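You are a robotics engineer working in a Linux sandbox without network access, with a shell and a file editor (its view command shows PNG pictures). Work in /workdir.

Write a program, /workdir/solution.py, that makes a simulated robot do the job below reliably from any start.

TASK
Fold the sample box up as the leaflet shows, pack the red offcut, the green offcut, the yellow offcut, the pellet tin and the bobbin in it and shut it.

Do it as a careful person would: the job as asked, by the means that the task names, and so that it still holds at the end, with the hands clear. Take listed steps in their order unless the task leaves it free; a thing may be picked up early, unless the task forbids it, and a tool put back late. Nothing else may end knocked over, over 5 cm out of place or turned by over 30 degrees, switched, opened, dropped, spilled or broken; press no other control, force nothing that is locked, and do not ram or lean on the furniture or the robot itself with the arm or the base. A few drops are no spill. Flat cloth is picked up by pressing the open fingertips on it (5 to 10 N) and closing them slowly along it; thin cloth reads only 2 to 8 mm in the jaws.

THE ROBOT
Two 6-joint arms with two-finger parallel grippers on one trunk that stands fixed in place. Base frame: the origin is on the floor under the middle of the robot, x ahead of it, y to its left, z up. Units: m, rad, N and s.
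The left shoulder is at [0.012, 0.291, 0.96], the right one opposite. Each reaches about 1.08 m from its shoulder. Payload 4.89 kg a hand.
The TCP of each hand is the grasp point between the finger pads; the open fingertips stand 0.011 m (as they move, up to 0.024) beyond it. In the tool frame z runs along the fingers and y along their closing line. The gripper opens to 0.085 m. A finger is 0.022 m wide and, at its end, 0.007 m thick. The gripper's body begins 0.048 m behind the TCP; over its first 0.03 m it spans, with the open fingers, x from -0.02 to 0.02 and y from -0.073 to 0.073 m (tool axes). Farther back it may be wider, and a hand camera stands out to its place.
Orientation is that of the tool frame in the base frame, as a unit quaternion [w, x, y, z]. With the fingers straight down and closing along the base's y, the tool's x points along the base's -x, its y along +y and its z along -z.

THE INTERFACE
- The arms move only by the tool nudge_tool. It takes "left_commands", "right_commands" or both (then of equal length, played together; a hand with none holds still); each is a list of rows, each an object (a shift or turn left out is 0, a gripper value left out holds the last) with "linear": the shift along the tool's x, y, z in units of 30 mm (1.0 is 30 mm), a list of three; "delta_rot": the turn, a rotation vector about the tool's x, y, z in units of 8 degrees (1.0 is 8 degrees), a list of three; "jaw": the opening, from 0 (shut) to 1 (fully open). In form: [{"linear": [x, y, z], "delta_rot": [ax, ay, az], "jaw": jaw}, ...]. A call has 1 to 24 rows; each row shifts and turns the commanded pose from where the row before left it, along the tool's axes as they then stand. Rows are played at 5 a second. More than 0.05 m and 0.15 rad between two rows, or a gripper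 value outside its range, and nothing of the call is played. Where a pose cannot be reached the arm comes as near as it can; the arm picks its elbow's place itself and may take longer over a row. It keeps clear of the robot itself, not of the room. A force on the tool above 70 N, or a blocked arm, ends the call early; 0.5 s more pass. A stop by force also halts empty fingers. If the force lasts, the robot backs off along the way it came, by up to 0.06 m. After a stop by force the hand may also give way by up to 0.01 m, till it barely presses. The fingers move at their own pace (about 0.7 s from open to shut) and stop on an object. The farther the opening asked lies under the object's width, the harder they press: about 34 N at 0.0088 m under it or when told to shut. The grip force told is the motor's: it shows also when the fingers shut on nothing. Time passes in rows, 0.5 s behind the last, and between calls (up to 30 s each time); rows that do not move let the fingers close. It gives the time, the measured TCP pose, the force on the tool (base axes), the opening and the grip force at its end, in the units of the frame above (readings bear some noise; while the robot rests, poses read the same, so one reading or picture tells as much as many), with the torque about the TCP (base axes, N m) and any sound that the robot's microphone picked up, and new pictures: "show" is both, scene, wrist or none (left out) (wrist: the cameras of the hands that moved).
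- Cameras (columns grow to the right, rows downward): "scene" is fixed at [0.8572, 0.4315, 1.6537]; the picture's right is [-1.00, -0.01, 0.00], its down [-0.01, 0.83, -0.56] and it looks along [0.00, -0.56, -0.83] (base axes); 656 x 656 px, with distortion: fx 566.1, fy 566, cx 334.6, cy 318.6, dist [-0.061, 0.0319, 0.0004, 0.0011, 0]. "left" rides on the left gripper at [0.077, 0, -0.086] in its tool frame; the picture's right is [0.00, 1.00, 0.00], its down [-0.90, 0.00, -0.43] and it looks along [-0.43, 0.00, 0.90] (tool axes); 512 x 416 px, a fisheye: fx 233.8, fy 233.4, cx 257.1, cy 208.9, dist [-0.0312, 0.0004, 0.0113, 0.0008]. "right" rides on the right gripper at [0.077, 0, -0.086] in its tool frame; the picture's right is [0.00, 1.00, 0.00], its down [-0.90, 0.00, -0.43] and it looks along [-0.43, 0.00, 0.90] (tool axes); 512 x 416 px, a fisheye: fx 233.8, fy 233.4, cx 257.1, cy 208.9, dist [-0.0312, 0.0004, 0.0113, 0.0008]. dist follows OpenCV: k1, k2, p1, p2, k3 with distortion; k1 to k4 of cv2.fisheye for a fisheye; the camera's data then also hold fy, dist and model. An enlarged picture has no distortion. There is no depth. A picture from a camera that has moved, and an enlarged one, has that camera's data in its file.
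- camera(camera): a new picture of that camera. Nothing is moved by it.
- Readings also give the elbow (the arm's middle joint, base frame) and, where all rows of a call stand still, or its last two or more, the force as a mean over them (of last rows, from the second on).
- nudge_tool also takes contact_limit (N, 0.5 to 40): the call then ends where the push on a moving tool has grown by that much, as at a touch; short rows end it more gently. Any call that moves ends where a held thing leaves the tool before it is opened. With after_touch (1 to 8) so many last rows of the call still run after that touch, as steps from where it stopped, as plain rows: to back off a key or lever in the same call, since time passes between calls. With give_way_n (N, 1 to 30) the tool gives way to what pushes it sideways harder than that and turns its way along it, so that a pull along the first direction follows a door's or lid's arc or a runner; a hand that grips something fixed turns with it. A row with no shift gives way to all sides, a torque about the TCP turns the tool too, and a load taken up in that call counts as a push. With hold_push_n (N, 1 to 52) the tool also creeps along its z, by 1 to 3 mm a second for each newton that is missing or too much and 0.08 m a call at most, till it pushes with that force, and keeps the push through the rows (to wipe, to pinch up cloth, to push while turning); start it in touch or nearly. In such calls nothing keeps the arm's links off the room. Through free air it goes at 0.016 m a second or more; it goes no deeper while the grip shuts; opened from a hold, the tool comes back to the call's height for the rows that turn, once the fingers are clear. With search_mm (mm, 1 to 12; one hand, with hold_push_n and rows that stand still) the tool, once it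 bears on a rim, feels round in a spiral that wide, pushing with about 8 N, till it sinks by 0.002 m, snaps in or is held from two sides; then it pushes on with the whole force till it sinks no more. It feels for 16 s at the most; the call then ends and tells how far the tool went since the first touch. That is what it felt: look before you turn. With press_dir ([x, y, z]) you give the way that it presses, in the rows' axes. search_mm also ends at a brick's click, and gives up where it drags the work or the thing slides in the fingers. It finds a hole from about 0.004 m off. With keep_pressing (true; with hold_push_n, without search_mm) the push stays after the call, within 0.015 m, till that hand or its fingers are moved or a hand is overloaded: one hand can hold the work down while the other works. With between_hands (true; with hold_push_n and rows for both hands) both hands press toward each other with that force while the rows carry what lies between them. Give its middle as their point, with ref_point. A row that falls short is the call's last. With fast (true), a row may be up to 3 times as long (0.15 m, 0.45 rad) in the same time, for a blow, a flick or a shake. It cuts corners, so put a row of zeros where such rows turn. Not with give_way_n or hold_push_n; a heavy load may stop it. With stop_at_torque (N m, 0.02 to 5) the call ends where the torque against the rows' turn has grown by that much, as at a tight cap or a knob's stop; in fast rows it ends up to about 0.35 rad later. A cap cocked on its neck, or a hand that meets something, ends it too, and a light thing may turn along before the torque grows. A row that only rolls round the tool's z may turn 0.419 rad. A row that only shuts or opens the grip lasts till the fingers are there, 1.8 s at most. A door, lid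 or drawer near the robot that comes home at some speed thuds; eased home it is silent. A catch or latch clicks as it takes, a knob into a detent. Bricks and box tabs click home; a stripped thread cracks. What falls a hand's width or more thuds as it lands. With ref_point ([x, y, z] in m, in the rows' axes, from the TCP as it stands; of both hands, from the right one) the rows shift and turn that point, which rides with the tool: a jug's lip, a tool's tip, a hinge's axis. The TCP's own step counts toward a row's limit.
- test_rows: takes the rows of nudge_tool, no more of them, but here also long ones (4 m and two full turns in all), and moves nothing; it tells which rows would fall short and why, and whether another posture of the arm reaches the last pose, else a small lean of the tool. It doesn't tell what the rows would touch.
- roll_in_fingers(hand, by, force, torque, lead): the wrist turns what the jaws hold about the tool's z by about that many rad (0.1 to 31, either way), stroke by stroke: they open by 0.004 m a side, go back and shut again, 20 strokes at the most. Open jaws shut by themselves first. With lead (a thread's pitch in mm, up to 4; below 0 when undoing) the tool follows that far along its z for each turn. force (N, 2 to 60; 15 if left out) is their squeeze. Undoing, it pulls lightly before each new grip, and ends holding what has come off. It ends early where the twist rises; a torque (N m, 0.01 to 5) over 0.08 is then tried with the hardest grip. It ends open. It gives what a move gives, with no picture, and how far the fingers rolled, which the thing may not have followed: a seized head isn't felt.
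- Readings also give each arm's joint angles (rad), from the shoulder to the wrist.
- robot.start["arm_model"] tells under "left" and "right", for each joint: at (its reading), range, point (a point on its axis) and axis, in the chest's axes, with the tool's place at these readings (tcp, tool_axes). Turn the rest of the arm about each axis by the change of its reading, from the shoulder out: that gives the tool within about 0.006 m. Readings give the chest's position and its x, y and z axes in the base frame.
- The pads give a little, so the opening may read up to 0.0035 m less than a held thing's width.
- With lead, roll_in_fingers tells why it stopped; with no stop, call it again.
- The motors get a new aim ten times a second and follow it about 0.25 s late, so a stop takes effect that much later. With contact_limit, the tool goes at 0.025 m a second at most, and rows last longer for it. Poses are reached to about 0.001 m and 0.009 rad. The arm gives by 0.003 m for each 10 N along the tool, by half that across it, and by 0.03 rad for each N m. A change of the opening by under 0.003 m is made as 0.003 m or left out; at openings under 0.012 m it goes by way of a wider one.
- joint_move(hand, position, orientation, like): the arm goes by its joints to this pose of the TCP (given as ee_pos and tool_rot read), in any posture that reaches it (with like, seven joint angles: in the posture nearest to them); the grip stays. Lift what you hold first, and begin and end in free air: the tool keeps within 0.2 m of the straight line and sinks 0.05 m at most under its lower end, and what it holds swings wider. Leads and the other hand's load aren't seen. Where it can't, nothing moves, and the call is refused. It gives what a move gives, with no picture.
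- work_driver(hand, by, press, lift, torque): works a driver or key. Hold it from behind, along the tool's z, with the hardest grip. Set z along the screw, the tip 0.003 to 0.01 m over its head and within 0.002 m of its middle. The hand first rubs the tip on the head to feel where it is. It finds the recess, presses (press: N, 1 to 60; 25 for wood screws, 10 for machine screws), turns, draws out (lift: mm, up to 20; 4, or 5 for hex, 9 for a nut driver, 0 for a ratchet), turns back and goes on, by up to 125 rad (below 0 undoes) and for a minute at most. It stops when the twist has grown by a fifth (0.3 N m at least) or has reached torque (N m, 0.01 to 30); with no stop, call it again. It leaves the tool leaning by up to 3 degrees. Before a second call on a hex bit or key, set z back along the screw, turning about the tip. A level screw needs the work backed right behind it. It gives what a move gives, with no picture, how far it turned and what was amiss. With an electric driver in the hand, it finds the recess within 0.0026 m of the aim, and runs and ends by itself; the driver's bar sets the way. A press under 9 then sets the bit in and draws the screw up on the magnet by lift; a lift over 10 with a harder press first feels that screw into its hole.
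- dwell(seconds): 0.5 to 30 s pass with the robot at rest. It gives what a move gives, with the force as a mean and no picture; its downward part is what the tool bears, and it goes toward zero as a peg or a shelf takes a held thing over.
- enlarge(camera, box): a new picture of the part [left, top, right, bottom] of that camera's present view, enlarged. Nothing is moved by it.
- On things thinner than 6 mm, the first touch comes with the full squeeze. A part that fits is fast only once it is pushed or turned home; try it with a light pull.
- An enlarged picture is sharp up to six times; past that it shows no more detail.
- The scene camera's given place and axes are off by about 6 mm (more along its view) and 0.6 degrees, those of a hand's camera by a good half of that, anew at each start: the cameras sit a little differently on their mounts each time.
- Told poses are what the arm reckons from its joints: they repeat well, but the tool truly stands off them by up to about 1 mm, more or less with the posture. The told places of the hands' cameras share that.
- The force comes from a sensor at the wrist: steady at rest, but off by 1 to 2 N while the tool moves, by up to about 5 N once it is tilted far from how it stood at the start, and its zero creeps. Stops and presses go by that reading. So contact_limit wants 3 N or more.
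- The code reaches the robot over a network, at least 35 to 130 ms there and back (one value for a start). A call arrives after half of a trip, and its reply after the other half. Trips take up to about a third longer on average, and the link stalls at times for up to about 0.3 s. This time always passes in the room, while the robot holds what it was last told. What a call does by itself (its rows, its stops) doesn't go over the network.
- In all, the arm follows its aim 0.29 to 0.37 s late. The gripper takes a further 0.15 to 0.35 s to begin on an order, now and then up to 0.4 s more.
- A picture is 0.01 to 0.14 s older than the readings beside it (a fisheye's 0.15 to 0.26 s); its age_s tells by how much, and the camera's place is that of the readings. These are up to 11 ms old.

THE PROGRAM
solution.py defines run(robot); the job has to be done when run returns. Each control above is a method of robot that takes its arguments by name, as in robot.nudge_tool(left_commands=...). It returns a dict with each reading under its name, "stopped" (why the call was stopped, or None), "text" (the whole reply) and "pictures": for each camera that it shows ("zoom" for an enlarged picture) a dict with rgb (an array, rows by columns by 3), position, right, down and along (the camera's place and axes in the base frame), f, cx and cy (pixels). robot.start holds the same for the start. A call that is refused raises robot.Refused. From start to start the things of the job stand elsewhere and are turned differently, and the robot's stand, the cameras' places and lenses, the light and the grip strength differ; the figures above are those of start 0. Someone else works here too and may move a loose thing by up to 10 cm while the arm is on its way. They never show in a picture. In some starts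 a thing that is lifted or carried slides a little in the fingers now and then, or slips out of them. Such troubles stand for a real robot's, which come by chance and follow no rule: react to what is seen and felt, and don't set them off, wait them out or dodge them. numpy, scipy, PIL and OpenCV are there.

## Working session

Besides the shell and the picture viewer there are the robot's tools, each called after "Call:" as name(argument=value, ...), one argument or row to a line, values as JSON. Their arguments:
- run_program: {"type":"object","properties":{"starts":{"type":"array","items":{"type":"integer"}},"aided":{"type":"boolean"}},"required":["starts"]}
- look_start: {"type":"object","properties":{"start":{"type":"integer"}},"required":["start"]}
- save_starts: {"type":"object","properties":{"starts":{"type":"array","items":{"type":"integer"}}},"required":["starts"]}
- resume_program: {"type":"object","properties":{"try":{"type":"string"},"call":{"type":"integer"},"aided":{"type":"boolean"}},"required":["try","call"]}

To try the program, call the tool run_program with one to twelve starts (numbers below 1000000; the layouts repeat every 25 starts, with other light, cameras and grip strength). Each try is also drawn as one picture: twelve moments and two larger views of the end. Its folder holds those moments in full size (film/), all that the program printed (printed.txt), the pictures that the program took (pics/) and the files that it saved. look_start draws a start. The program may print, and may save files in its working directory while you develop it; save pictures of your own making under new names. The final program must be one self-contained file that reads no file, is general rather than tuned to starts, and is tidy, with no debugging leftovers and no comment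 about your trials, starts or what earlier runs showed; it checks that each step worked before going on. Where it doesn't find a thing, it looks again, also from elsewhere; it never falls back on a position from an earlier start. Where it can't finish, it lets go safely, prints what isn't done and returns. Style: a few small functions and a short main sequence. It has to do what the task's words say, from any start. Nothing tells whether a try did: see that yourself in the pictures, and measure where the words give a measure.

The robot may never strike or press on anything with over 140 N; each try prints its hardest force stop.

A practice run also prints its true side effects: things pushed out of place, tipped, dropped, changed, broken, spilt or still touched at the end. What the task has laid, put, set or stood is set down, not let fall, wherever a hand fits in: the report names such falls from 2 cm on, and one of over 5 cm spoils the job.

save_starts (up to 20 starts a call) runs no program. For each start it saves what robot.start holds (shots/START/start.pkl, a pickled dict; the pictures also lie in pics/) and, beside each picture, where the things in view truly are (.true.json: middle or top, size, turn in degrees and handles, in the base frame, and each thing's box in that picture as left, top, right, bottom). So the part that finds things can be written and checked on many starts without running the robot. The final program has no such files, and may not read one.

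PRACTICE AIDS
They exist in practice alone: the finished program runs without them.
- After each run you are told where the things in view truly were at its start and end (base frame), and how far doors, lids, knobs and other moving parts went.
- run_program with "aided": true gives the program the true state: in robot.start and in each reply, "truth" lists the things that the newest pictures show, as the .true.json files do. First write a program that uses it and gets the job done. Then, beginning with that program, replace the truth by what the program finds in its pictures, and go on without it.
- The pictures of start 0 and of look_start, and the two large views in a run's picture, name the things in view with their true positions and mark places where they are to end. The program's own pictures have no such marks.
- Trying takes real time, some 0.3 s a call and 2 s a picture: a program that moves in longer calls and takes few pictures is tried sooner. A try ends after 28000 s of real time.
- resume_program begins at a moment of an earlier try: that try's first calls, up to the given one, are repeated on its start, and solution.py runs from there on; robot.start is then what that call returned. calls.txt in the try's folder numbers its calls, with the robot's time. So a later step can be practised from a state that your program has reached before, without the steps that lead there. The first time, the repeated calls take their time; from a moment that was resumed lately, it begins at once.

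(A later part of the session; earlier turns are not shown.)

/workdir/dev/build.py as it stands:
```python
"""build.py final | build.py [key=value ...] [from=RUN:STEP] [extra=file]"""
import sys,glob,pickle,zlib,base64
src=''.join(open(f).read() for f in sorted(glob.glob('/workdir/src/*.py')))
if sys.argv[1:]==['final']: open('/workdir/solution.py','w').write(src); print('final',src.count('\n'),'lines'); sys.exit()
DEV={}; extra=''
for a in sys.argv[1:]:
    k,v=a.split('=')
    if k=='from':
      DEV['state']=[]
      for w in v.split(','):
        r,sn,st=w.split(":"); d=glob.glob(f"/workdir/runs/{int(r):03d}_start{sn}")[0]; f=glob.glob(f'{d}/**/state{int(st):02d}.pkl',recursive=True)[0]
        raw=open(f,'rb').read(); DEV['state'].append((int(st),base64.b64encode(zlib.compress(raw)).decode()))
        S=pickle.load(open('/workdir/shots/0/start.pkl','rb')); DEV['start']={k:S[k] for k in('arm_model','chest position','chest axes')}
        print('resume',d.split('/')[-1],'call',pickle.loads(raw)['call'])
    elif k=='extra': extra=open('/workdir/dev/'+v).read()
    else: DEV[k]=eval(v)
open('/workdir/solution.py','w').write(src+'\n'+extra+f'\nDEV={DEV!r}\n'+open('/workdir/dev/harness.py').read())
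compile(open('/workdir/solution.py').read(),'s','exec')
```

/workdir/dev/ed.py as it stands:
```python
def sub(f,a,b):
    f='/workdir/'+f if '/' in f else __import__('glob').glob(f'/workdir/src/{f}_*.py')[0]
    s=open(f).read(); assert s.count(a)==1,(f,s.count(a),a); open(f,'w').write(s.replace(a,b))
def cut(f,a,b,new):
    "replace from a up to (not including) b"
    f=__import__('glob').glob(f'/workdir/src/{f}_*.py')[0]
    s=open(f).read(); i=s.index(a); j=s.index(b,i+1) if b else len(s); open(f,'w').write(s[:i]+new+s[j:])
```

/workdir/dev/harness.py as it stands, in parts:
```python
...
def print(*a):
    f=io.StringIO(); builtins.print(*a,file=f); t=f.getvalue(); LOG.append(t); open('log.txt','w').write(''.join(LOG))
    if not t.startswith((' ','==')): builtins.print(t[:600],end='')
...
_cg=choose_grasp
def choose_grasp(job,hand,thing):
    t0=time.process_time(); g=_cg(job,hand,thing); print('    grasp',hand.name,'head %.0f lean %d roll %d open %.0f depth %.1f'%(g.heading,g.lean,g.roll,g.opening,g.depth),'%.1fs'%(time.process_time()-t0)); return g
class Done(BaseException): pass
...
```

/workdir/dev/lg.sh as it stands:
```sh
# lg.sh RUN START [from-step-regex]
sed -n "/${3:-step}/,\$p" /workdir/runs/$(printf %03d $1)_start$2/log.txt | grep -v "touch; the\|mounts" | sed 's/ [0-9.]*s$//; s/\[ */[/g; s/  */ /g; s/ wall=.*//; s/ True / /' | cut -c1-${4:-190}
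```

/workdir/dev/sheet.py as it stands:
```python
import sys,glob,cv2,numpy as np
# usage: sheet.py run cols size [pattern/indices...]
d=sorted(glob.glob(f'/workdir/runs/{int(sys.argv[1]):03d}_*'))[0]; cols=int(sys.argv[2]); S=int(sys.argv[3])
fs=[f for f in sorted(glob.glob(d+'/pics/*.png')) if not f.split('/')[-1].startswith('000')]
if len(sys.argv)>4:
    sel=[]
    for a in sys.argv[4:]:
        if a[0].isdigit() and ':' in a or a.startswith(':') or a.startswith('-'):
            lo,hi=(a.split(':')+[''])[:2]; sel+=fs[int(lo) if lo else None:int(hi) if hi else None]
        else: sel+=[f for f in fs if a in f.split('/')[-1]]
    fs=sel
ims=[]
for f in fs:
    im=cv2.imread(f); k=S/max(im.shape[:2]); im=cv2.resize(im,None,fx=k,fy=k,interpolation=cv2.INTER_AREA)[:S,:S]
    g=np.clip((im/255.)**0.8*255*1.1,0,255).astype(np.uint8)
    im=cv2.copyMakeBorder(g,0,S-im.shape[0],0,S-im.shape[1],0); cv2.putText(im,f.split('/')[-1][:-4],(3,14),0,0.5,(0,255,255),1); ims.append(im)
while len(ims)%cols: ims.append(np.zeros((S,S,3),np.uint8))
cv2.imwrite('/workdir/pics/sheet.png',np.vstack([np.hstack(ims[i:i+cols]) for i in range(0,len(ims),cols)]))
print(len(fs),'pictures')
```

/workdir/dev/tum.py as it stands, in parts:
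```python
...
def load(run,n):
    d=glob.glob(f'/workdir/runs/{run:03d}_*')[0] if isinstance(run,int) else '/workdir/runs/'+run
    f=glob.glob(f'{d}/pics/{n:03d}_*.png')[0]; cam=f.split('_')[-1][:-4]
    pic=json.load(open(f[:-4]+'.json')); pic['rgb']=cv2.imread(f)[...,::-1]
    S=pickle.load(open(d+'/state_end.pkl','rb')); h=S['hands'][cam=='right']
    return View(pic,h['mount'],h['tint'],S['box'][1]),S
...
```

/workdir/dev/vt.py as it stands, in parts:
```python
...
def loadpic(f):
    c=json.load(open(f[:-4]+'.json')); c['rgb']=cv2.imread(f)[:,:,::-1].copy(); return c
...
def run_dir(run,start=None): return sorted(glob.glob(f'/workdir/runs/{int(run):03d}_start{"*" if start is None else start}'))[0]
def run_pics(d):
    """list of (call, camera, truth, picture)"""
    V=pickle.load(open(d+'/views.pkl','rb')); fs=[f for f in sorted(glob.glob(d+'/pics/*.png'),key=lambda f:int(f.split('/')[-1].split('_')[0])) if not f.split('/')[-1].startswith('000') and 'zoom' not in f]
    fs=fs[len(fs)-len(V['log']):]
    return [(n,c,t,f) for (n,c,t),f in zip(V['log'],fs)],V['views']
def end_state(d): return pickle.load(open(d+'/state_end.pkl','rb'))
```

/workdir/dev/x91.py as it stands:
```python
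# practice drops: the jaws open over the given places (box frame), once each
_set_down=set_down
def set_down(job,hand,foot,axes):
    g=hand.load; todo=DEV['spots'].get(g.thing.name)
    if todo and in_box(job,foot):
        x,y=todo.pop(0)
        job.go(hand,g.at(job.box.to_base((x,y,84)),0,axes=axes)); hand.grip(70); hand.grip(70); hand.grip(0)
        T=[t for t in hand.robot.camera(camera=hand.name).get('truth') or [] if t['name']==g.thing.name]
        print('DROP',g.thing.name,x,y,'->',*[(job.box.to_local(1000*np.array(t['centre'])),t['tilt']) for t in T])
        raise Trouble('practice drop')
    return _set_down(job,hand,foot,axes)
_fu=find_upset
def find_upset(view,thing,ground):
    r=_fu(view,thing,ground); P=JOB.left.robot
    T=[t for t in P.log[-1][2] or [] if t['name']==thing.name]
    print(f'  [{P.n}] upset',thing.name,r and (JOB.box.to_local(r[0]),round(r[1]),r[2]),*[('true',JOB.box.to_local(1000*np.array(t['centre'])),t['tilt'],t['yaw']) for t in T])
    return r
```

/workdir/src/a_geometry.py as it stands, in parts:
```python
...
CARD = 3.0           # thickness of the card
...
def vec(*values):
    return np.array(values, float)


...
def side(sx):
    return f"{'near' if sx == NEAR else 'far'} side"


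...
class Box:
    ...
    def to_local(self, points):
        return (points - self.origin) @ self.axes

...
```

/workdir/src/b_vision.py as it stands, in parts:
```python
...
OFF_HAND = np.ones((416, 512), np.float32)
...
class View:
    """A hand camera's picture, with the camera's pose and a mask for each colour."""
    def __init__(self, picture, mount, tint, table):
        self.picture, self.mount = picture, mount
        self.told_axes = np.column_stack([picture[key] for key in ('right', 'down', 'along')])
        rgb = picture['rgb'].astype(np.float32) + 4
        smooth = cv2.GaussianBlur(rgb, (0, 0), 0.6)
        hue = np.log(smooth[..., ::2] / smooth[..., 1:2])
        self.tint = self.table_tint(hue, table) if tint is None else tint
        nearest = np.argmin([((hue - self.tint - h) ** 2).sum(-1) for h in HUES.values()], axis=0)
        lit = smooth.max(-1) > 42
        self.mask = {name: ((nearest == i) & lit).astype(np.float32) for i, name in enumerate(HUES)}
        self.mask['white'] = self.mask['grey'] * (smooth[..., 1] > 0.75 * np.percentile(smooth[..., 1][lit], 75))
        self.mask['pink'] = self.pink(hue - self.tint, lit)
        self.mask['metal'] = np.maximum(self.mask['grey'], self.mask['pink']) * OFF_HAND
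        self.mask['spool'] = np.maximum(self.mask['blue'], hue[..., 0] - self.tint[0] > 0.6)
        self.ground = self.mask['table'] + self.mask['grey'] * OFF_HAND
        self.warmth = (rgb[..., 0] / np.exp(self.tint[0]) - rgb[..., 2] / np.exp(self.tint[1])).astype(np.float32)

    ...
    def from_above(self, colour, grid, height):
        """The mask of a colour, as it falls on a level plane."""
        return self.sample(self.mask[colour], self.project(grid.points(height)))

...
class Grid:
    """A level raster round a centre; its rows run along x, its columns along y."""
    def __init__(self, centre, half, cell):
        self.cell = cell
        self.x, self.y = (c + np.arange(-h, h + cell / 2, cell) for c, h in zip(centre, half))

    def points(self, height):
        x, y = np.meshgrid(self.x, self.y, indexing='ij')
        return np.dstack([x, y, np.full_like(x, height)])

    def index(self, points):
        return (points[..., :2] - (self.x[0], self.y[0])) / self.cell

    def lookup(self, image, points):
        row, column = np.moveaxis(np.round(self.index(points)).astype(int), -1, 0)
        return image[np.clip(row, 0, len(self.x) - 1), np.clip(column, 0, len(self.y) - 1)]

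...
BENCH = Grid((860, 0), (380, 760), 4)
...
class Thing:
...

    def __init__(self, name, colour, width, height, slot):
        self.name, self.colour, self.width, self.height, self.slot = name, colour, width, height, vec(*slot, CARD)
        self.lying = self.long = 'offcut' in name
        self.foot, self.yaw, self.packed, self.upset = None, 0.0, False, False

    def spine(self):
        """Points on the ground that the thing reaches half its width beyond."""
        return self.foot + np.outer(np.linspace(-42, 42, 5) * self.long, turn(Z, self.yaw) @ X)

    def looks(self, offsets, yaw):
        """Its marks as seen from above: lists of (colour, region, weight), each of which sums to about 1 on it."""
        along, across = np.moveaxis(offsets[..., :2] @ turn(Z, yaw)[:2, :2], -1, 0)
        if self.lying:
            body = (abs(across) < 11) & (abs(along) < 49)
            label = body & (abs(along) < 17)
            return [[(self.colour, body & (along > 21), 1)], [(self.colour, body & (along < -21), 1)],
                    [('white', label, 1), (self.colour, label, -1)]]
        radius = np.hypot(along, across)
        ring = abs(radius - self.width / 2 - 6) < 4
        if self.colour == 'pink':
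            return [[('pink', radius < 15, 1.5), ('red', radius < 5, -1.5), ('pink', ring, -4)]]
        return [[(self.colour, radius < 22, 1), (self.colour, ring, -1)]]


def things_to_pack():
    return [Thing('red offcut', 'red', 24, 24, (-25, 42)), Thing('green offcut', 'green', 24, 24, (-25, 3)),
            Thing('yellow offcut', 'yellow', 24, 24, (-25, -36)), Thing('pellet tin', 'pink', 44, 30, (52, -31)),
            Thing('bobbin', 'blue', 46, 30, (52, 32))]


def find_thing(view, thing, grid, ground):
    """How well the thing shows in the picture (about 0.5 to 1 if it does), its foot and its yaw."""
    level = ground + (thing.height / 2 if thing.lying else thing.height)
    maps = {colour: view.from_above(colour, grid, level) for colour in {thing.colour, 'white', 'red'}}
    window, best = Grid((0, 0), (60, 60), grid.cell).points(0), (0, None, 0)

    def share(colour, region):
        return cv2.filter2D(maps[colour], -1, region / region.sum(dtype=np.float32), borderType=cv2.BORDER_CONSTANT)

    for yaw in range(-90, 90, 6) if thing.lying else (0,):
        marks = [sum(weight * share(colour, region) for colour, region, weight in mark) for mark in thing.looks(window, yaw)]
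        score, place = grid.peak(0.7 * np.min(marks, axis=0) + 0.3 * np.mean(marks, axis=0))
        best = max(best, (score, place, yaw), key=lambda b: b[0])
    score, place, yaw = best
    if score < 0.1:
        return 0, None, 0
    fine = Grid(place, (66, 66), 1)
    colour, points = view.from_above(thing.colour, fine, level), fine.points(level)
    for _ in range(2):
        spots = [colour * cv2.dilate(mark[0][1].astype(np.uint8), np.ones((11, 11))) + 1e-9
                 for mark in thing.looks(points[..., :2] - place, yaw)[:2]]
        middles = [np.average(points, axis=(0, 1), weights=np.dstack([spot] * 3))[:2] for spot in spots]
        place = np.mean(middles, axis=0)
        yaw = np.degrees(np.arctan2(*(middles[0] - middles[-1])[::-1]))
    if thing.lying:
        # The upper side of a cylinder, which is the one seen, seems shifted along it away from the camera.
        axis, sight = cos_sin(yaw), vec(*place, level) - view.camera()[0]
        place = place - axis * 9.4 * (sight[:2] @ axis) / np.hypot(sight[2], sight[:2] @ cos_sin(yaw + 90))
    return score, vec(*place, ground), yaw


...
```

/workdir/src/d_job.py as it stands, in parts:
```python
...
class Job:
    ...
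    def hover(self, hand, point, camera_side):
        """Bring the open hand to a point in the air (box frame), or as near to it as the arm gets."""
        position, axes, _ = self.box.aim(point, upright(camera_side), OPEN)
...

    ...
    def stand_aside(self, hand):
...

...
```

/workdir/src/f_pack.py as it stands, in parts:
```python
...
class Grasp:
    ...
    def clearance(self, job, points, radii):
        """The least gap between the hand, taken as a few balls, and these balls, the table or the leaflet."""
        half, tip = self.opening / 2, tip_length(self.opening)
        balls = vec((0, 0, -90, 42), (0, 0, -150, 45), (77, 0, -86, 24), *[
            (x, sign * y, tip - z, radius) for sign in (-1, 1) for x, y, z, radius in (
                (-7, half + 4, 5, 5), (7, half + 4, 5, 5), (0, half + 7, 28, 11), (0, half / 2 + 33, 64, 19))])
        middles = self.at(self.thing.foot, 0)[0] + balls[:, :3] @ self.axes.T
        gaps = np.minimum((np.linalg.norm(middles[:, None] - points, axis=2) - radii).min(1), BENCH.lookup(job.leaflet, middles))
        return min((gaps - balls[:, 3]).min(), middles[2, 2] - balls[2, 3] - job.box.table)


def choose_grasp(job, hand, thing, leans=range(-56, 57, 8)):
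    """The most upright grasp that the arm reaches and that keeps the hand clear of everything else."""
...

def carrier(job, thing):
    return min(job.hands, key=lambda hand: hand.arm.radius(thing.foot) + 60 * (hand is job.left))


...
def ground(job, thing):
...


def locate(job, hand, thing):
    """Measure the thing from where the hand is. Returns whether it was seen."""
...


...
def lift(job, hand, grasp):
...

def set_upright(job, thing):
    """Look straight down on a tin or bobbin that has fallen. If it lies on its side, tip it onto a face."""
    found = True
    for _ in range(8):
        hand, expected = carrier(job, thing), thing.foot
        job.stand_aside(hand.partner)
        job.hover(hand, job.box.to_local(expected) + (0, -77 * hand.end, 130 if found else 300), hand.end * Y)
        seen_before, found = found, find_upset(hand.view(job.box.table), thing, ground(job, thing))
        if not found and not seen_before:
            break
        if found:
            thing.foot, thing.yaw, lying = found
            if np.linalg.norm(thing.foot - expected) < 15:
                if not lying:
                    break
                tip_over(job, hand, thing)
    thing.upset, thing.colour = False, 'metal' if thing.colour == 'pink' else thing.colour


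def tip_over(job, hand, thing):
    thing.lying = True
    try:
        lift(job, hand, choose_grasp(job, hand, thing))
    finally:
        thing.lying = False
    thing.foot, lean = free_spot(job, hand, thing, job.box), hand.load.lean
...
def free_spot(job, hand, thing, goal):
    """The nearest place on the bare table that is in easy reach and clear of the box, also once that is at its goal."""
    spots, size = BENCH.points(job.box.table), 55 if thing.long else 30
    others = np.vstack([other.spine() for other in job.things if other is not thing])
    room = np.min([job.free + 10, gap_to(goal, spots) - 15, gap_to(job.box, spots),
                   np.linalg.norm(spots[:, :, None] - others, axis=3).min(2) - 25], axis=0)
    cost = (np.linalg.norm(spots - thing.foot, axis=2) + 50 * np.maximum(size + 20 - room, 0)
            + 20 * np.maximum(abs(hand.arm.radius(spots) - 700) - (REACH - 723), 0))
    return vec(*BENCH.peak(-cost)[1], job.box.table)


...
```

View /workdir/pics/sheet.png

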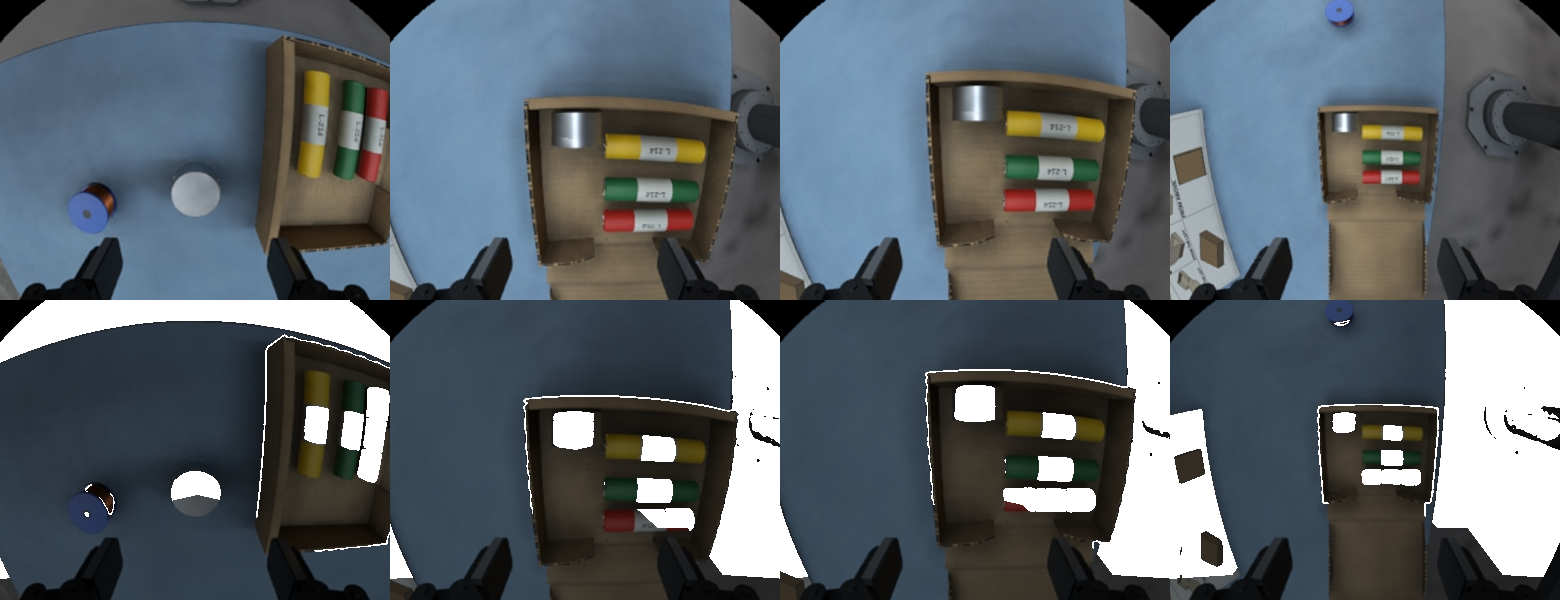

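```bash
cd /workdir && python3 - <<'E'
exec(open('/workdir/dev/ed.py').read())
sub('b',"""        self.mask['metal'] = np.maximum(self.mask['grey'], self.mask['pink']) * OFF_HAND
""","")
sub('b',"""        if self.lying:
            body =""","""        if self.long:
            body =""")
sub('b',"""        return [[(self.colour, radius < 22, 1), (self.colour, ring, -1)]]
""","""        if self.colour == 'grey':
            return [[('grey', radius < 20, 1), ('card', radius < 20, -1), ('table', radius < 20, -1), ('grey', ring, -2)]]
        return [[('blue', radius < 22, 1), ('blue', ring, -1)]]
""")
sub('b',"(thing.height / 2 if thing.lying else thing.height)","(thing.height / 2 if thing.long else thing.height)")
sub('b',"{thing.colour, 'white', 'red'}","{thing.colour, 'white', 'red', 'card', 'table'}")
sub('b',"range(-90, 90, 6) if thing.lying else","range(-90, 90, 6) if thing.long else")
sub('b',"""    if thing.lying:
        # The upper""","""    if thing.long:
        # The upper""")
cut('b',"def find_upset",None,'''def upset_patches(view, thing, ground):
    """Foot and yaw of each patch that may be the tin or bobbin in any posture, and whether that lies on its side.

    Only from straight above does one that lies look narrower than one that stands."""
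    def outlines(mask, change, size):
        mask = cv2.morphologyEx(mask, change, cv2.getStructuringElement(cv2.MORPH_ELLIPSE, (size, size)))
        return cv2.findContours(mask, cv2.RETR_LIST, cv2.CHAIN_APPROX_NONE)[0]

    grid = Grid(thing.foot[:2], (250, 250), 1)
    body = (view.from_above('spool' if thing.colour == 'blue' else 'grey', grid, ground + thing.height) > 0.5).astype(np.uint8)
    for outline in outlines(body, cv2.MORPH_CLOSE, 5):
        if len(outline) < 300:
            cv2.fillPoly(body, [outline], 1)
    for outline in outlines(body, cv2.MORPH_OPEN, 27):
        middle, size, angle = cv2.minAreaRect(grid.points(0)[outline[:, 0, 1], outline[:, 0, 0], :2].astype(np.float32))
        if max(size) < 75:
            yield vec(*middle, ground), angle + 90 * (size[0] > size[1]), min(size) < 37
''')
cut('f',"def set_upright","def set_down",'''def set_upright(job, thing):
    """Look straight down on a tin or bobbin that has fallen. If it lies on its side, tip it onto either face."""
    for _ in range(6):
        hand, expected = carrier(job, thing), thing.foot
        job.stand_aside(hand.partner)
        job.hover(hand, job.box.to_local(expected) + (0, -77 * hand.end, 150), hand.end * Y)
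        patches = [patch for patch in upset_patches(hand.view(job.box.table), thing, ground(job, thing))
                   if patch[0][0] > job.edge and BENCH.lookup(job.leaflet, patch[0]) > 0]
        thing.foot, thing.yaw, thing.lying = min(
            patches, key=lambda patch: np.linalg.norm(patch[0] - expected), default=(expected, 0, False))
        if np.linalg.norm(thing.foot - expected) > 15:
            continue
        if not thing.lying:
            break
        lift(job, hand, choose_grasp(job, hand, thing))
        thing.foot, thing.lying, lean = free_spot(job, hand, thing, job.box), False, hand.load.lean
        set_down(job, hand, thing.foot, choose_grasp(job, hand, thing, (lean - 60, lean + 60)).axes)
    if thing.colour != 'blue':
        thing.colour = 'pink'
        if patches and not locate(job, hand, thing):
            thing.colour = 'grey'   # the underside of the tin
    thing.upset = False


''')
s=open('dev/x91.py').read()
s=s[:s.index('_fu=')]+'''_fu=upset_patches
def upset_patches(view,thing,ground):
    R=list(_fu(view,thing,ground)); P=JOB.left.robot
    T=[t for t in P.log[-1][2] or [] if t['name']==thing.name]
    print(f'  [{P.n}] upset',thing.name,*[f'{JOB.box.to_local(r[0])} {r[1]:.0f} {r[2]};' for r in R],*[f"true {JOB.box.to_local(1000*np.array(t['centre']))} {t['tilt']} {t['yaw']}" for t in T])
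    return R
'''
open('dev/x91.py','w').write(s)
E
cat > dev/tum2.py <<'E'
import os
exec(open('/workdir/dev/vt.py').read())
np.set_printoptions(suppress=True,precision=0)
for a in sys.argv[1:]:
    r,s=a.split(':'); d=run_dir(r,s); pics,views=run_pics(d); S=end_state(d); print(a)
    for n,cam,T,f in pics:
        h=S['hands'][cam=='right']; view=None
        for th in things_to_pack()[3:]:
            t=[x for x in T or [] if x['name']==th.name]
            if not t: continue
            t=t[0]; c=1000*np.array(t['centre']); pic=loadpic(f); off=c-1000*np.array(pic['position'])
            ang=np.degrees(np.arctan2(np.hypot(*off[:2]),-off[2]))
            if ang>float(os.environ.get('A',25)): continue
            view=view or View(pic,h['mount'],h['tint'],740); g=c[2]-(22 if t['tilt']==90 else 15); th.foot=vec(c[0]+30,c[1]-20,g)
            line=f"{n} {th.name[:6]} tilt {t['tilt']} ang {ang:.0f} h {-off[2]:.0f}: "+'; '.join(f"{u[0][:2]-c[:2]} {u[1]:.0f} {u[2]}" for u in upset_patches(view,th,g))
            if th.colour=='pink':
                th.colour='grey'; sc,ft,_=find_thing(view,th,Grid(th.foot[:2],(150,150),2),g); line+=f" | grey {sc:.2f} {None if ft is None else ft[:2]-c[:2]}"
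            print(' ',line)
E
python3 dev/tum2.py 88:17 87:17
```

```text
88:17
  329 pellet tilt 0 ang 21 h 194: [216.  99.] 90 True; [-0. -1.] 45 False; [-151.  208.] 180 True | grey 0.51 [-1. -1.]
  329 bobbin tilt 0 ang 15 h 194: [-1.  1.] 45 False
  343 pellet tilt 180 ang 16 h 211: [ 1. -0.] 45 False; [-69. 181.] 90 True; [-68. 148.] 90 True; [-190.   97.] 135 True; [-191.   15.] 45 True | grey 1.00 [ 1. -0.]
  345 pellet tilt 180 ang 0 h 211: [ 1. -0.] 45 False; [-68. 144.] 90 True; [-72. 177.] 90 True; [-191.   50.] 90 True; [-192.  -33.] 135 True; [-215.   32.] 45 True | grey 1.00 [ 1. -0.]
  347 pellet tilt 180 ang 21 h 194: [270. 214.] 180 True; [-0.  0.] 45 False; [-70. 163.] 180 False | grey 1.00 [-0.  0.]
  361 pellet tilt 0 ang 20 h 212: [ 0. -2.] 90 False; [-79. 206.] 90 True; [-201.  113.] 135 True; [-202.   32.] 45 True | grey 0.55 [ 0. -1.]
  363 pellet tilt 0 ang 1 h 211: [ 1. -1.] 45 False; [-79. 188.] 2 True; [-192.   54.] 45 True; [-194.  -28.] 90 True | grey 0.63 [ 0. -1.]
  363 bobbin tilt 0 ang 21 h 211: [-1.  3.] 45 False
  365 pellet tilt 0 ang 22 h 192: [266. 214.] 180 True; [ 0. -1.] 90 False; [-81. 188.] 180 True | grey 0.52 [-1. -1.]
  379 pellet tilt 90 ang 6 h 202: [3. 2.] 90 True; [-76.  89.] 90 True; [-197.    6.] 45 True; [-196.   13.] 135 True; [-197.  -67.] 45 True | grey 0.77 [3. 2.]
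  381 pellet tilt 90 ang 5 h 371: [2. 1.] 90 True; [-77.  92.] 90 True | grey 0.81 [2. 1.]
  381 bobbin tilt 0 ang 24 h 381: [ 0. -0.] 90 False
  383 pellet tilt 90 ang 1 h 205: [2. 0.] 90 True; [-192.   32.] 45 True; [-192.  -51.] 135 True | grey 0.76 [3. 0.]
  385 pellet tilt 90 ang 6 h 374: [3. 0.] 90 True; [-78.  91.] 90 True; [-76.  58.] 90 True | grey 0.72 [3. 1.]
  385 bobbin tilt 0 ang 25 h 384: [1. 2.] 45 False
  414 pellet tilt 90 ang 21 h 186: [264. 216.] 90 True; [4. 0.] 90 True | grey 0.80 [5. 0.]
87:17
  328 pellet tilt 0 ang 21 h 194: [216.  98.] 90 False; [ 0. -0.] 45 False; [-151.  208.] 180 True | grey 0.50 [-1. -1.]
  328 bobbin tilt 0 ang 16 h 194: [-1.  2.] 45 False
  337 pellet tilt 0 ang 15 h 232: [-9.  3.] 45 True; [-57. 141.] 90 True | grey 0.61 [-57. 115.]
  339 pellet tilt 0 ang 22 h 194: [ 208. -200.] 180 False; [-4.  2.] 73 True; [-175.   92.] 45 True; [-175.   24.] 45 True; [-174.   98.] 0 True | grey 0.51 [ 0. -1.]
  348 pellet tilt 90 ang 19 h 226: [274. 117.] 180 True; [-1. -2.] 90 True | grey 0.64 [-1. -1.]
  350 pellet tilt 90 ang 24 h 174: [268. 208.] 180 True; [ 0. -0.] 90 True; [-72. 131.] 90 True | grey 0.69 [ 1. -0.]
  352 pellet tilt 90 ang 24 h 174: [274. 146.] 180 True; [194. 185.] 166 True; [4. 6.] 90 True; [-68. 112.] 180 True; [-170.  -98.] 169 True; [-200.  195.] 8 False | grey 0.71 [ 2. -0.]
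  352 bobbin tilt 0 ang 24 h 181: [1. 9.] 86 False
  354 pellet tilt 90 ang 19 h 275: [-1.  0.] 90 False; [-72. 115.] 0 False | grey 0.87 [-1.  0.]
  356 bobbin tilt 0 ang 22 h 193: [-3.  1.] 45 False
  365 bobbin tilt 90 ang 19 h 223: [ 28. 135.] 135 True; [-2.  0.] 90 True; [-40. 133.] 90 True
  367 bobbin tilt 90 ang 24 h 174: [ 26. 134.] 135 True; [-2.  0.] 90 True; [-40. 132.] 90 True
  369 bobbin tilt 90 ang 24 h 174: [ 30. 128.] 180 True; [ 0. -0.] 180 False; [-38. 128.] 180 True
  371 bobbin tilt 90 ang 20 h 273: [ 27. 133.] 90 True; [-2. -2.] 90 True; [-41. 131.] 90 True
```

```bash
cd /workdir && python3 - <<'E'
exec(open('/workdir/dev/ed.py').read())
cut('b',"def upset_patches",None,'''def upset_patches(view, thing, ground):
    """Foot and yaw of each patch that may be the fallen tin or bobbin, and whether that lies on its side.

    Only from straight above does one that lies look narrower than one that stands."""
    grid = Grid(thing.foot[:2], (250, 250), 1)
    body = (view.from_above('spool' if thing.colour == 'blue' else 'grey', grid, ground + thing.height) > 0.5).astype(np.uint8)
    for change, size in ((cv2.MORPH_CLOSE, 5), (cv2.MORPH_OPEN, 27)):
        body = cv2.morphologyEx(body, change, cv2.getStructuringElement(cv2.MORPH_ELLIPSE, (size, size)))
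    for outline in cv2.findContours(body, cv2.RETR_EXTERNAL, cv2.CHAIN_APPROX_NONE)[0]:
        middle, size, angle = cv2.minAreaRect(grid.points(0)[outline[:, 0, 1], outline[:, 0, 0], :2].astype(np.float32))
        if max(size) < 75:
            yield vec(*middle, ground), angle + 90 * (size[0] > size[1]), min(size) < 37
''')
sub('b','''    def __init__(self, name, colour, width, height, slot):
        self.name, self.colour, self.width, self.height, self.slot = name, colour, width, height, vec(*slot, CARD)
''','''    def __init__(self, name, colour, width, height, slot, underside=None):
        self.name, self.width, self.height, self.slot = name, width, height, vec(*slot, CARD)
        self.colour, self.top, self.underside = colour, colour, underside or colour
''')
sub('b',"(52, -31)),","(52, -31), 'grey'),")
cut('f',"def set_upright","def set_down",'''def locate_fallen(job, hand, thing):
    """Measure a tin or bobbin from straight above, whichever way up it is."""
    thing.colour, thing.lying = thing.top, False
    if not locate(job, hand, thing):
        others = spines_of_others(job, thing)
        patches = [(foot, *posture) for foot, *posture in upset_patches(hand.view(job.box.table), thing, ground(job, thing))
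                   if foot[0] > job.edge and BENCH.lookup(job.leaflet, foot) > 0
                   and np.linalg.norm(others - foot, axis=1).min() > 20]
        if patches:
            thing.foot, thing.yaw, thing.lying = min(patches, key=lambda patch: np.linalg.norm(patch[0] - thing.foot))
            thing.colour = thing.underside


def set_upright(job, thing):
    """If a fall has left the tin or bobbin on its side, lift it and tip it onto a face."""
    for _ in range(6):
        hand, expected = carrier(job, thing), thing.foot
        job.stand_aside(hand.partner)
        job.hover(hand, job.box.to_local(expected) + (0, -77 * hand.end, 150), hand.end * Y)
        locate_fallen(job, hand, thing)
        if np.linalg.norm(thing.foot - expected) > 15:
            continue
        if not thing.lying:
            break
        lift(job, hand, choose_grasp(job, hand, thing))
        thing.foot, thing.lying, lean = free_spot(job, hand, thing, job.box), False, hand.load.lean
        set_down(job, hand, thing.foot, choose_grasp(job, hand, thing, (lean - 60, lean + 60)).axes)
    thing.upset = False


''')
sub('f','''    others = np.vstack([other.spine() for other in job.things if other is not thing])
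    room =''','''    others = spines_of_others(job, thing)
    room =''')
sub('f','''def carrier(job, thing):''','''def spines_of_others(job, thing):
    return np.vstack([other.spine() for other in job.things if other is not thing])


def carrier(job, thing):''')
E
python3 dev/build.py extra=x91.py from=84:17:20 last=21 "spots={'pellet tin':[(45,-85),(45,-96),(45,-75)],'bobbin':[(-20,-102),(-20,-90),(45,-96)]}"
```

```text
resume 084_start17 call 326
```

Call:
resume_program(
  try="084_start17",
  call=326,
  aided=true,
)

```text
start 17: the program ran to its end; ended at 810 s after 45 calls; force stops 0; side effects: none; picture: runs/089_start17/film.png
truly, at the start (base frame, m): sample box middle [0.762, 0.223, 0.741], turned 33.0 degrees; red offcut middle [0.944, -0.149, 0.752], turned -35.0 degrees; sample box inside top [0.761, 0.224, 0.743], turned 33.0 degrees; green offcut middle [0.697, -0.012, 0.752], turned -47.0 degrees; yellow offcut middle [0.916, -0.028, 0.752], turned -12.0 degrees; pellet tin middle [0.818, -0.034, 0.755], turned 91.0 degrees; bobbin middle [0.848, 0.663, 0.755], turned -40.0 degrees; sample box lid middle [0.649, 0.397, 0.741], turned to -0.0 degrees (shut 90.0, open 0.0); sample box right lid wing middle [0.736, 0.457, 0.741], turned to 0.0 degrees (shut 90.0, open 0.0); sample box back wall middle [0.704, 0.312, 0.741], turned to -0.0 degrees (shut 90.0, open 0.0); sample box lid flap middle [0.597, 0.477, 0.741], turned to 0.0 degrees (shut 90.0, open 0.0); sample box right back ear middle [0.802, 0.375, 0.741], turned to 0.0 degrees (shut 90.0, open 0.0); sample box left lid wing middle [0.559, 0.342, 0.741], turned to 0.0 degrees (shut 90.0, open 0.0); sample box left back ear middle [0.607, 0.248, 0.741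], turned to 0.0 degrees (shut 90.0, open 0.0); sample box right side middle [0.859, 0.286, 0.741], turned to 0.0 degrees (shut 90.0, open 0.0); sample box left side middle [0.665, 0.159, 0.741], turned to 0.0 degrees (shut 90.0, open 0.0)
truly, at the end (base frame, m): sample box middle [0.708, 0.102, 0.741], turned 1.0 degrees; red offcut middle [0.683, 0.144, 0.755], turned 1.0 degrees; sample box inside top [0.708, 0.103, 0.743], turned 1.0 degrees; green offcut middle [0.684, 0.109, 0.755], turned 0.0 degrees; yellow offcut middle [0.684, 0.065, 0.755], turned 0.0 degrees; pellet tin middle [0.858, -0.1, 0.762], turned -180.0 degrees; bobbin middle [0.774, -0.152, 0.755], turned -40.0 degrees; sample box lid flap middle [0.704, 0.348, 0.878], turned to 57.6 degrees (shut 90.0, open 0.0); sample box lid middle [0.705, 0.286, 0.814], turned to -0.4 degrees (shut 90.0, open 0.0); sample box left lid wing middle [0.621, 0.277, 0.831], turned to 99.1 degrees (shut 90.0, open 0.0); sample box right lid wing middle [0.789, 0.279, 0.831], turned to 99.1 degrees (shut 90.0, open 0.0); sample box wall top middle [0.709, 0.023, 0.79], turned to 94.7 degrees (shut 90.0, open 0.0); sample box front wall middle [0.709, 0.02, 0.766], turned to 89.5 degrees (shut 90.0, open 0.0); sample box inner wall middle [0.709, 0.027, 0.766], turned to 84.4 degrees (shut 90.0, open 0.0); sample box back wall middle [0.707, 0.203, 0.756], turned to 35.3 degrees (shut 90.0, open 0.0); sample box right side middle [0.8, 0.103, 0.766], turned to 89.8 degrees (shut 90.0, open 0.0)
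truly, parts that move: sample box lid turns from 90 (shut) to 0 (open) degrees: -0 at the start, -0.4 to -0 on the way, -0.4 at the end; sample box right lid wing turns from 90 (shut) to 0 (open) degrees: 0 at the start, 0 to 99.1 on the way, 99.1 at the end; sample box back wall turns from 90 (shut) to 0 (open) degrees: -0 at the start, -0 to 35.3 on the way, 35.3 at the end; sample box lid flap turns from 90 (shut) to 0 (open) degrees: 0 at the start, 0 to 57.6 on the way, 57.6 at the end; sample box right back ear turns from 90 (shut) to 0 (open) degrees: 0 at the start, 0 to 96.1 on the way, 96.1 at the end; sample box left lid wing turns from 90 (shut) to 0 (open) degrees: 0 at the start, 0 to 99.1 on the way, 99.1 at the end; sample box left back ear turns from 90 (shut) to 0 (open) degrees: 0 at the start, 0 to 96 on the way, 96 at the end; sample box right side turns from 90 (shut) to 0 (open) degrees: 0 at the start, 0 to 89.8 on the way, 89.8 at the end
DROP pellet tin 45 -85 -> (array([  44.3, -147. ,   14.8]), 180)
packing the pellet tin: practice drop
DROP pellet tin 45 -96 -> (array([ 47.6, -98.9,  21.8]), 90)
packing the pellet tin: practice drop
^^^^^^^^^^^^^^^^^^^^^^^^^^^^^^^^^^^^^^^^^^^^^^^
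  File "solution.py", line 861, in attempt
    return action(job, *arguments)
  File "solution.py", line 1362, in pack
    hand = pick(job, thing)
  File "solution.py", line 1262, in pick
    set_upright(job, thing)
    ~~~~~~~~~~~^^^^^^^^^^^^
  File "solution.py", line 1294, in set_upright
    set_down(job, hand, thing.foot, choose_grasp(job, hand, thing, (lean - 60, lean + 60)).axes)
                                    ~~~~~~~~~~~~^^^^^^^^^^^^^^^^^^^^^^^^^^^^^^^^^^^^^^^^^^
TypeError: choose_grasp() takes 3 positional arguments but 4 were given
end step 21 t=810 wall=109
```

```bash
cd /workdir && sed -i 's/^def choose_grasp(job,hand,thing):/def choose_grasp(job,hand,thing,*a):/; s/g=_cg(job,hand,thing);/g=_cg(job,hand,thing,*a);/' dev/harness.py && python3 dev/build.py extra=x91.py from=84:17:20 last=21 "spots={'pellet tin':[(45,-85),(45,-96),(45,-75)],'bobbin':[(-20,-102),(-20,-90),(45,-96)]}"
```

```text
resume 084_start17 call 326
```

Call:
resume_program(
  try="084_start17",
  call=326,
  aided=true,
)

```text
start 17: the program ran to its end; ended at 900 s after 90 calls; force stops 0; side effects: pellet tin was let fall 4 cm into its place; picture: runs/090_start17/film.png
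truly, at the start (base frame, m): sample box middle [0.762, 0.223, 0.741], turned 33.0 degrees; red offcut middle [0.944, -0.149, 0.752], turned -35.0 degrees; sample box inside top [0.761, 0.224, 0.743], turned 33.0 degrees; green offcut middle [0.697, -0.012, 0.752], turned -47.0 degrees; yellow offcut middle [0.916, -0.028, 0.752], turned -12.0 degrees; pellet tin middle [0.818, -0.034, 0.755], turned 91.0 degrees; bobbin middle [0.848, 0.663, 0.755], turned -40.0 degrees; sample box lid middle [0.649, 0.397, 0.741], turned to -0.0 degrees (shut 90.0, open 0.0); sample box right lid wing middle [0.736, 0.457, 0.741], turned to 0.0 degrees (shut 90.0, open 0.0); sample box back wall middle [0.704, 0.312, 0.741], turned to -0.0 degrees (shut 90.0, open 0.0); sample box lid flap middle [0.597, 0.477, 0.741], turned to 0.0 degrees (shut 90.0, open 0.0); sample box right back ear middle [0.802, 0.375, 0.741], turned to 0.0 degrees (shut 90.0, open 0.0); sample box left lid wing middle [0.559, 0.342, 0.741], turned to 0.0 degrees (shut 90.0, open 0.0); sample box left back ear middle [0.607, 0.248, 0.741], turned to 0.0 degrees (shut 90.0, open 0.0); sample box right side middle [0.859, 0.286, 0.741], turned to 0.0 degrees (shut 90.0, open 0.0); sample box left side middle [0.665, 0.159, 0.741], turned to 0.0 degrees (shut 90.0, open 0.0)
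truly, at the end (base frame, m): sample box middle [0.788, -0.02, 0.741], turned -14.0 degrees; red offcut middle [0.777, 0.056, 0.755], turned -8.0 degrees; sample box inside top [0.788, -0.019, 0.743], turned -14.0 degrees; green offcut middle [0.77, 0.032, 0.755], turned -8.0 degrees; yellow offcut middle [0.759, 0.01, 0.755], turned -8.0 degrees; pellet tin middle [0.842, -0.09, 0.764], turned 167.0 degrees; bobbin middle [0.774, -0.152, 0.755], turned -40.0 degrees; sample box wall top middle [0.769, -0.097, 0.791], turned to 90.5 degrees (shut 90.0, open 0.0); sample box right side middle [0.877, -0.042, 0.766], turned to 89.2 degrees (shut 90.0, open 0.0); sample box inner wall middle [0.77, -0.093, 0.766], turned to 88.6 degrees (shut 90.0, open 0.0); sample box front wall middle [0.769, -0.1, 0.766], turned to 89.4 degrees (shut 90.0, open 0.0); sample box right back ear middle [0.869, 0.037, 0.766], turned to 96.1 degrees (shut 90.0, open 0.0); sample box left side middle [0.699, 0.001, 0.766], turned to 89.3 degrees (shut 90.0, open 0.0); sample box back wall middle [0.812, 0.079, 0.755], turned to 32.0 degrees (shut 90.0, open 0.0); sample box left back ear middle [0.745, 0.074, 0.766], turned to 84.2 degrees (shut 90.0, open 0.0); sample box right lid wing middle [0.913, 0.137, 0.824], turned to 98.9 degrees (shut 90.0, open 0.0)
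truly, parts that move: sample box lid turns from 90 (shut) to 0 (open) degrees: -0 at the start, -0.6 to -0 on the way, -0.6 at the end; sample box right lid wing turns from 90 (shut) to 0 (open) degrees: 0 at the start, 0 to 99.1 on the way, 98.9 at the end; sample box back wall turns from 90 (shut) to 0 (open) degrees: -0 at the start, -0 to 36.8 on the way, 32 at the end; sample box lid flap turns from 90 (shut) to 0 (open) degrees: 0 at the start, 0 to 57.6 on the way, 57.6 at the end; sample box right back ear turns from 90 (shut) to 0 (open) degrees: 0 at the start, 0 to 96.1 on the way, 96.1 at the end; sample box left lid wing turns from 90 (shut) to 0 (open) degrees: 0 at the start, 0 to 99.1 on the way, 99 at the end; sample box left back ear turns from 90 (shut) to 0 (open) degrees: 0 at the start, 0 to 96 on the way, 84.2 at the end; sample box right side turns from 90 (shut) to 0 (open) degrees: 0 at the start, 0 to 91.6 on the way, 89.2 at the end
DROP pellet tin 45 -85 -> (array([  43.2, -152. ,   14.8]), 180)
packing the pellet tin: practice drop
DROP pellet tin 45 -96 -> (array([  48.1, -159.9,   14.8]), 0)
packing the pellet tin: practice drop
DROP pellet tin 45 -75 -> (array([ 65.9, -52.1,  24.8]), 90)
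packing the pellet tin: practice drop
packing the pellet tin: the pellet tin is not in the fingers
packing the pellet tin: the pellet tin is not in the fingers
packing the pellet tin: the pellet tin meets something on its way down
Stopped, as packing the pellet tin did not succeed. Not done: packing the things, shutting the box.
clearing the hands: the pellet tin meets something on its way down
end step 21 t=900 wall=279
```

```bash
cd /workdir && sh dev/lg.sh 90 17 "45 -75" 170 | grep -v "offcut"; python3 dev/sheet.py 90 4 390 -8:
```

```text
DROP pellet tin 45 -75 -> (array([65.9, -52.1, 24.8]), 90)
packing the pellet tin: practice drop
 [377] look r [707.6 100.7 0.4] err [-0.1 -0.9 -0.6] mis 0.000 (133, 0.88) bw=34 flap=47/58
 pellet tin 0.00 None 0
 [379] upset pellet tin [70.2 -50.7 3. ] 169 True; true [66.1 -52.2 24.8] 90 167.0
 pellet tin 0.00 None 0
 [381] upset pellet tin [68.2 -52.6 3. ] 72 True; [-34.9 118.8 3. ] 135 True; true [66.1 -52.2 24.8] 90 167.0
 grasp right head 72 lean 0 roll 0 open 64 depth 4.0
packing the pellet tin: the pellet tin is not in the fingers
 [388] look r [724.3 124.9 -14.5] err [-0.7 -0.7 0.4] mis 0.000 (114, 0.8) bw=35 flap=47/58
 pellet tin 0.00 None 0
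 [391] upset pellet tin [67.7 -55.7 3. ] 166 True; true [66.1 -57.2 24.8] 90 165.0
 grasp right head 346 lean 0 roll 0 open 64 depth 4.0
packing the pellet tin: the pellet tin is not in the fingers
 [398] look r [724.1 131. -13.8] err [0.1 -0.3 -0.3] mis 0.000 (134, 0.81) bw=34 flap=48/58
 pellet tin 0.00 None 0
 [400] upset pellet tin [64.3 -56. 3. ] 76 True; true [62.2 -56.9 24.8] 90 166.0
 grasp right head 76 lean 0 roll 0 open 64 depth 4.0
 grasp right head 286 lean -60 roll 0 open 64 depth 4.0
packing the pellet tin: the pellet tin meets something on its way down
Stopped, as packing the pellet tin did not succeed. Not done: packing the things, shutting the box.
== step 21 clearing the hands call 408 t=882
clearing the hands: the pellet tin meets something on its way down
end step 21 t=900
8 pictures
```

View /workdir/pics/sheet.png

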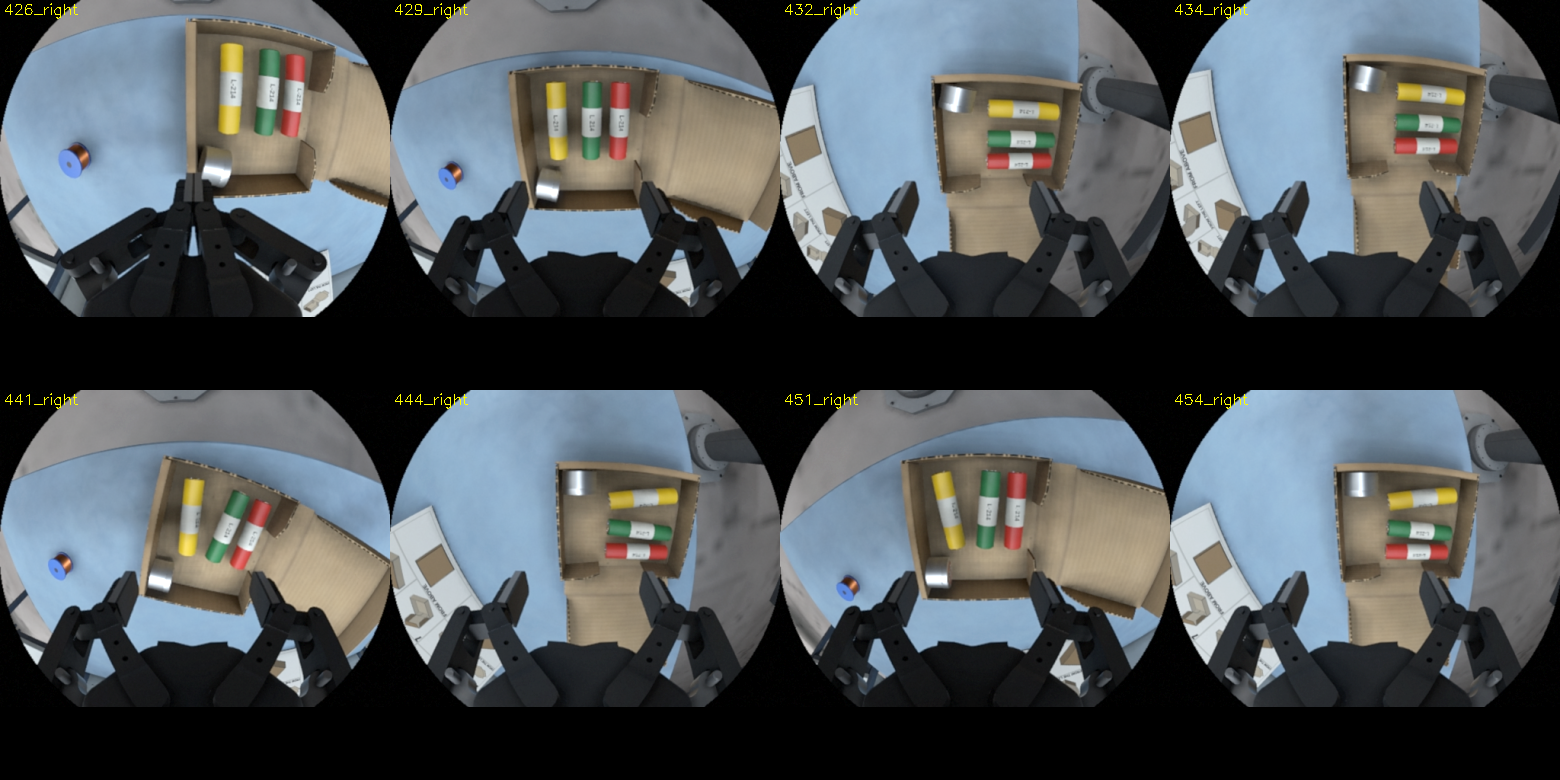

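```bash
cd /workdir && python3 - <<'E'
exec(open('/workdir/dev/ed.py').read())
sub('f',"(0, half + 7, 28, 11), (0, half / 2 + 33, 64, 19))])","(0, half + 7, 28, 11), (0, half - 10, 38, 6),\n                (0, half / 2 + 33, 64, 19))])")
E
python3 dev/build.py extra=x91.py from=84:17:20 last=21 "spots={'pellet tin':[(45,-85),(45,-96),(0,-102)],'bobbin':[(-20,-102),(-20,-90),(45,-96)]}"
```

```text
resume 084_start17 call 326
```

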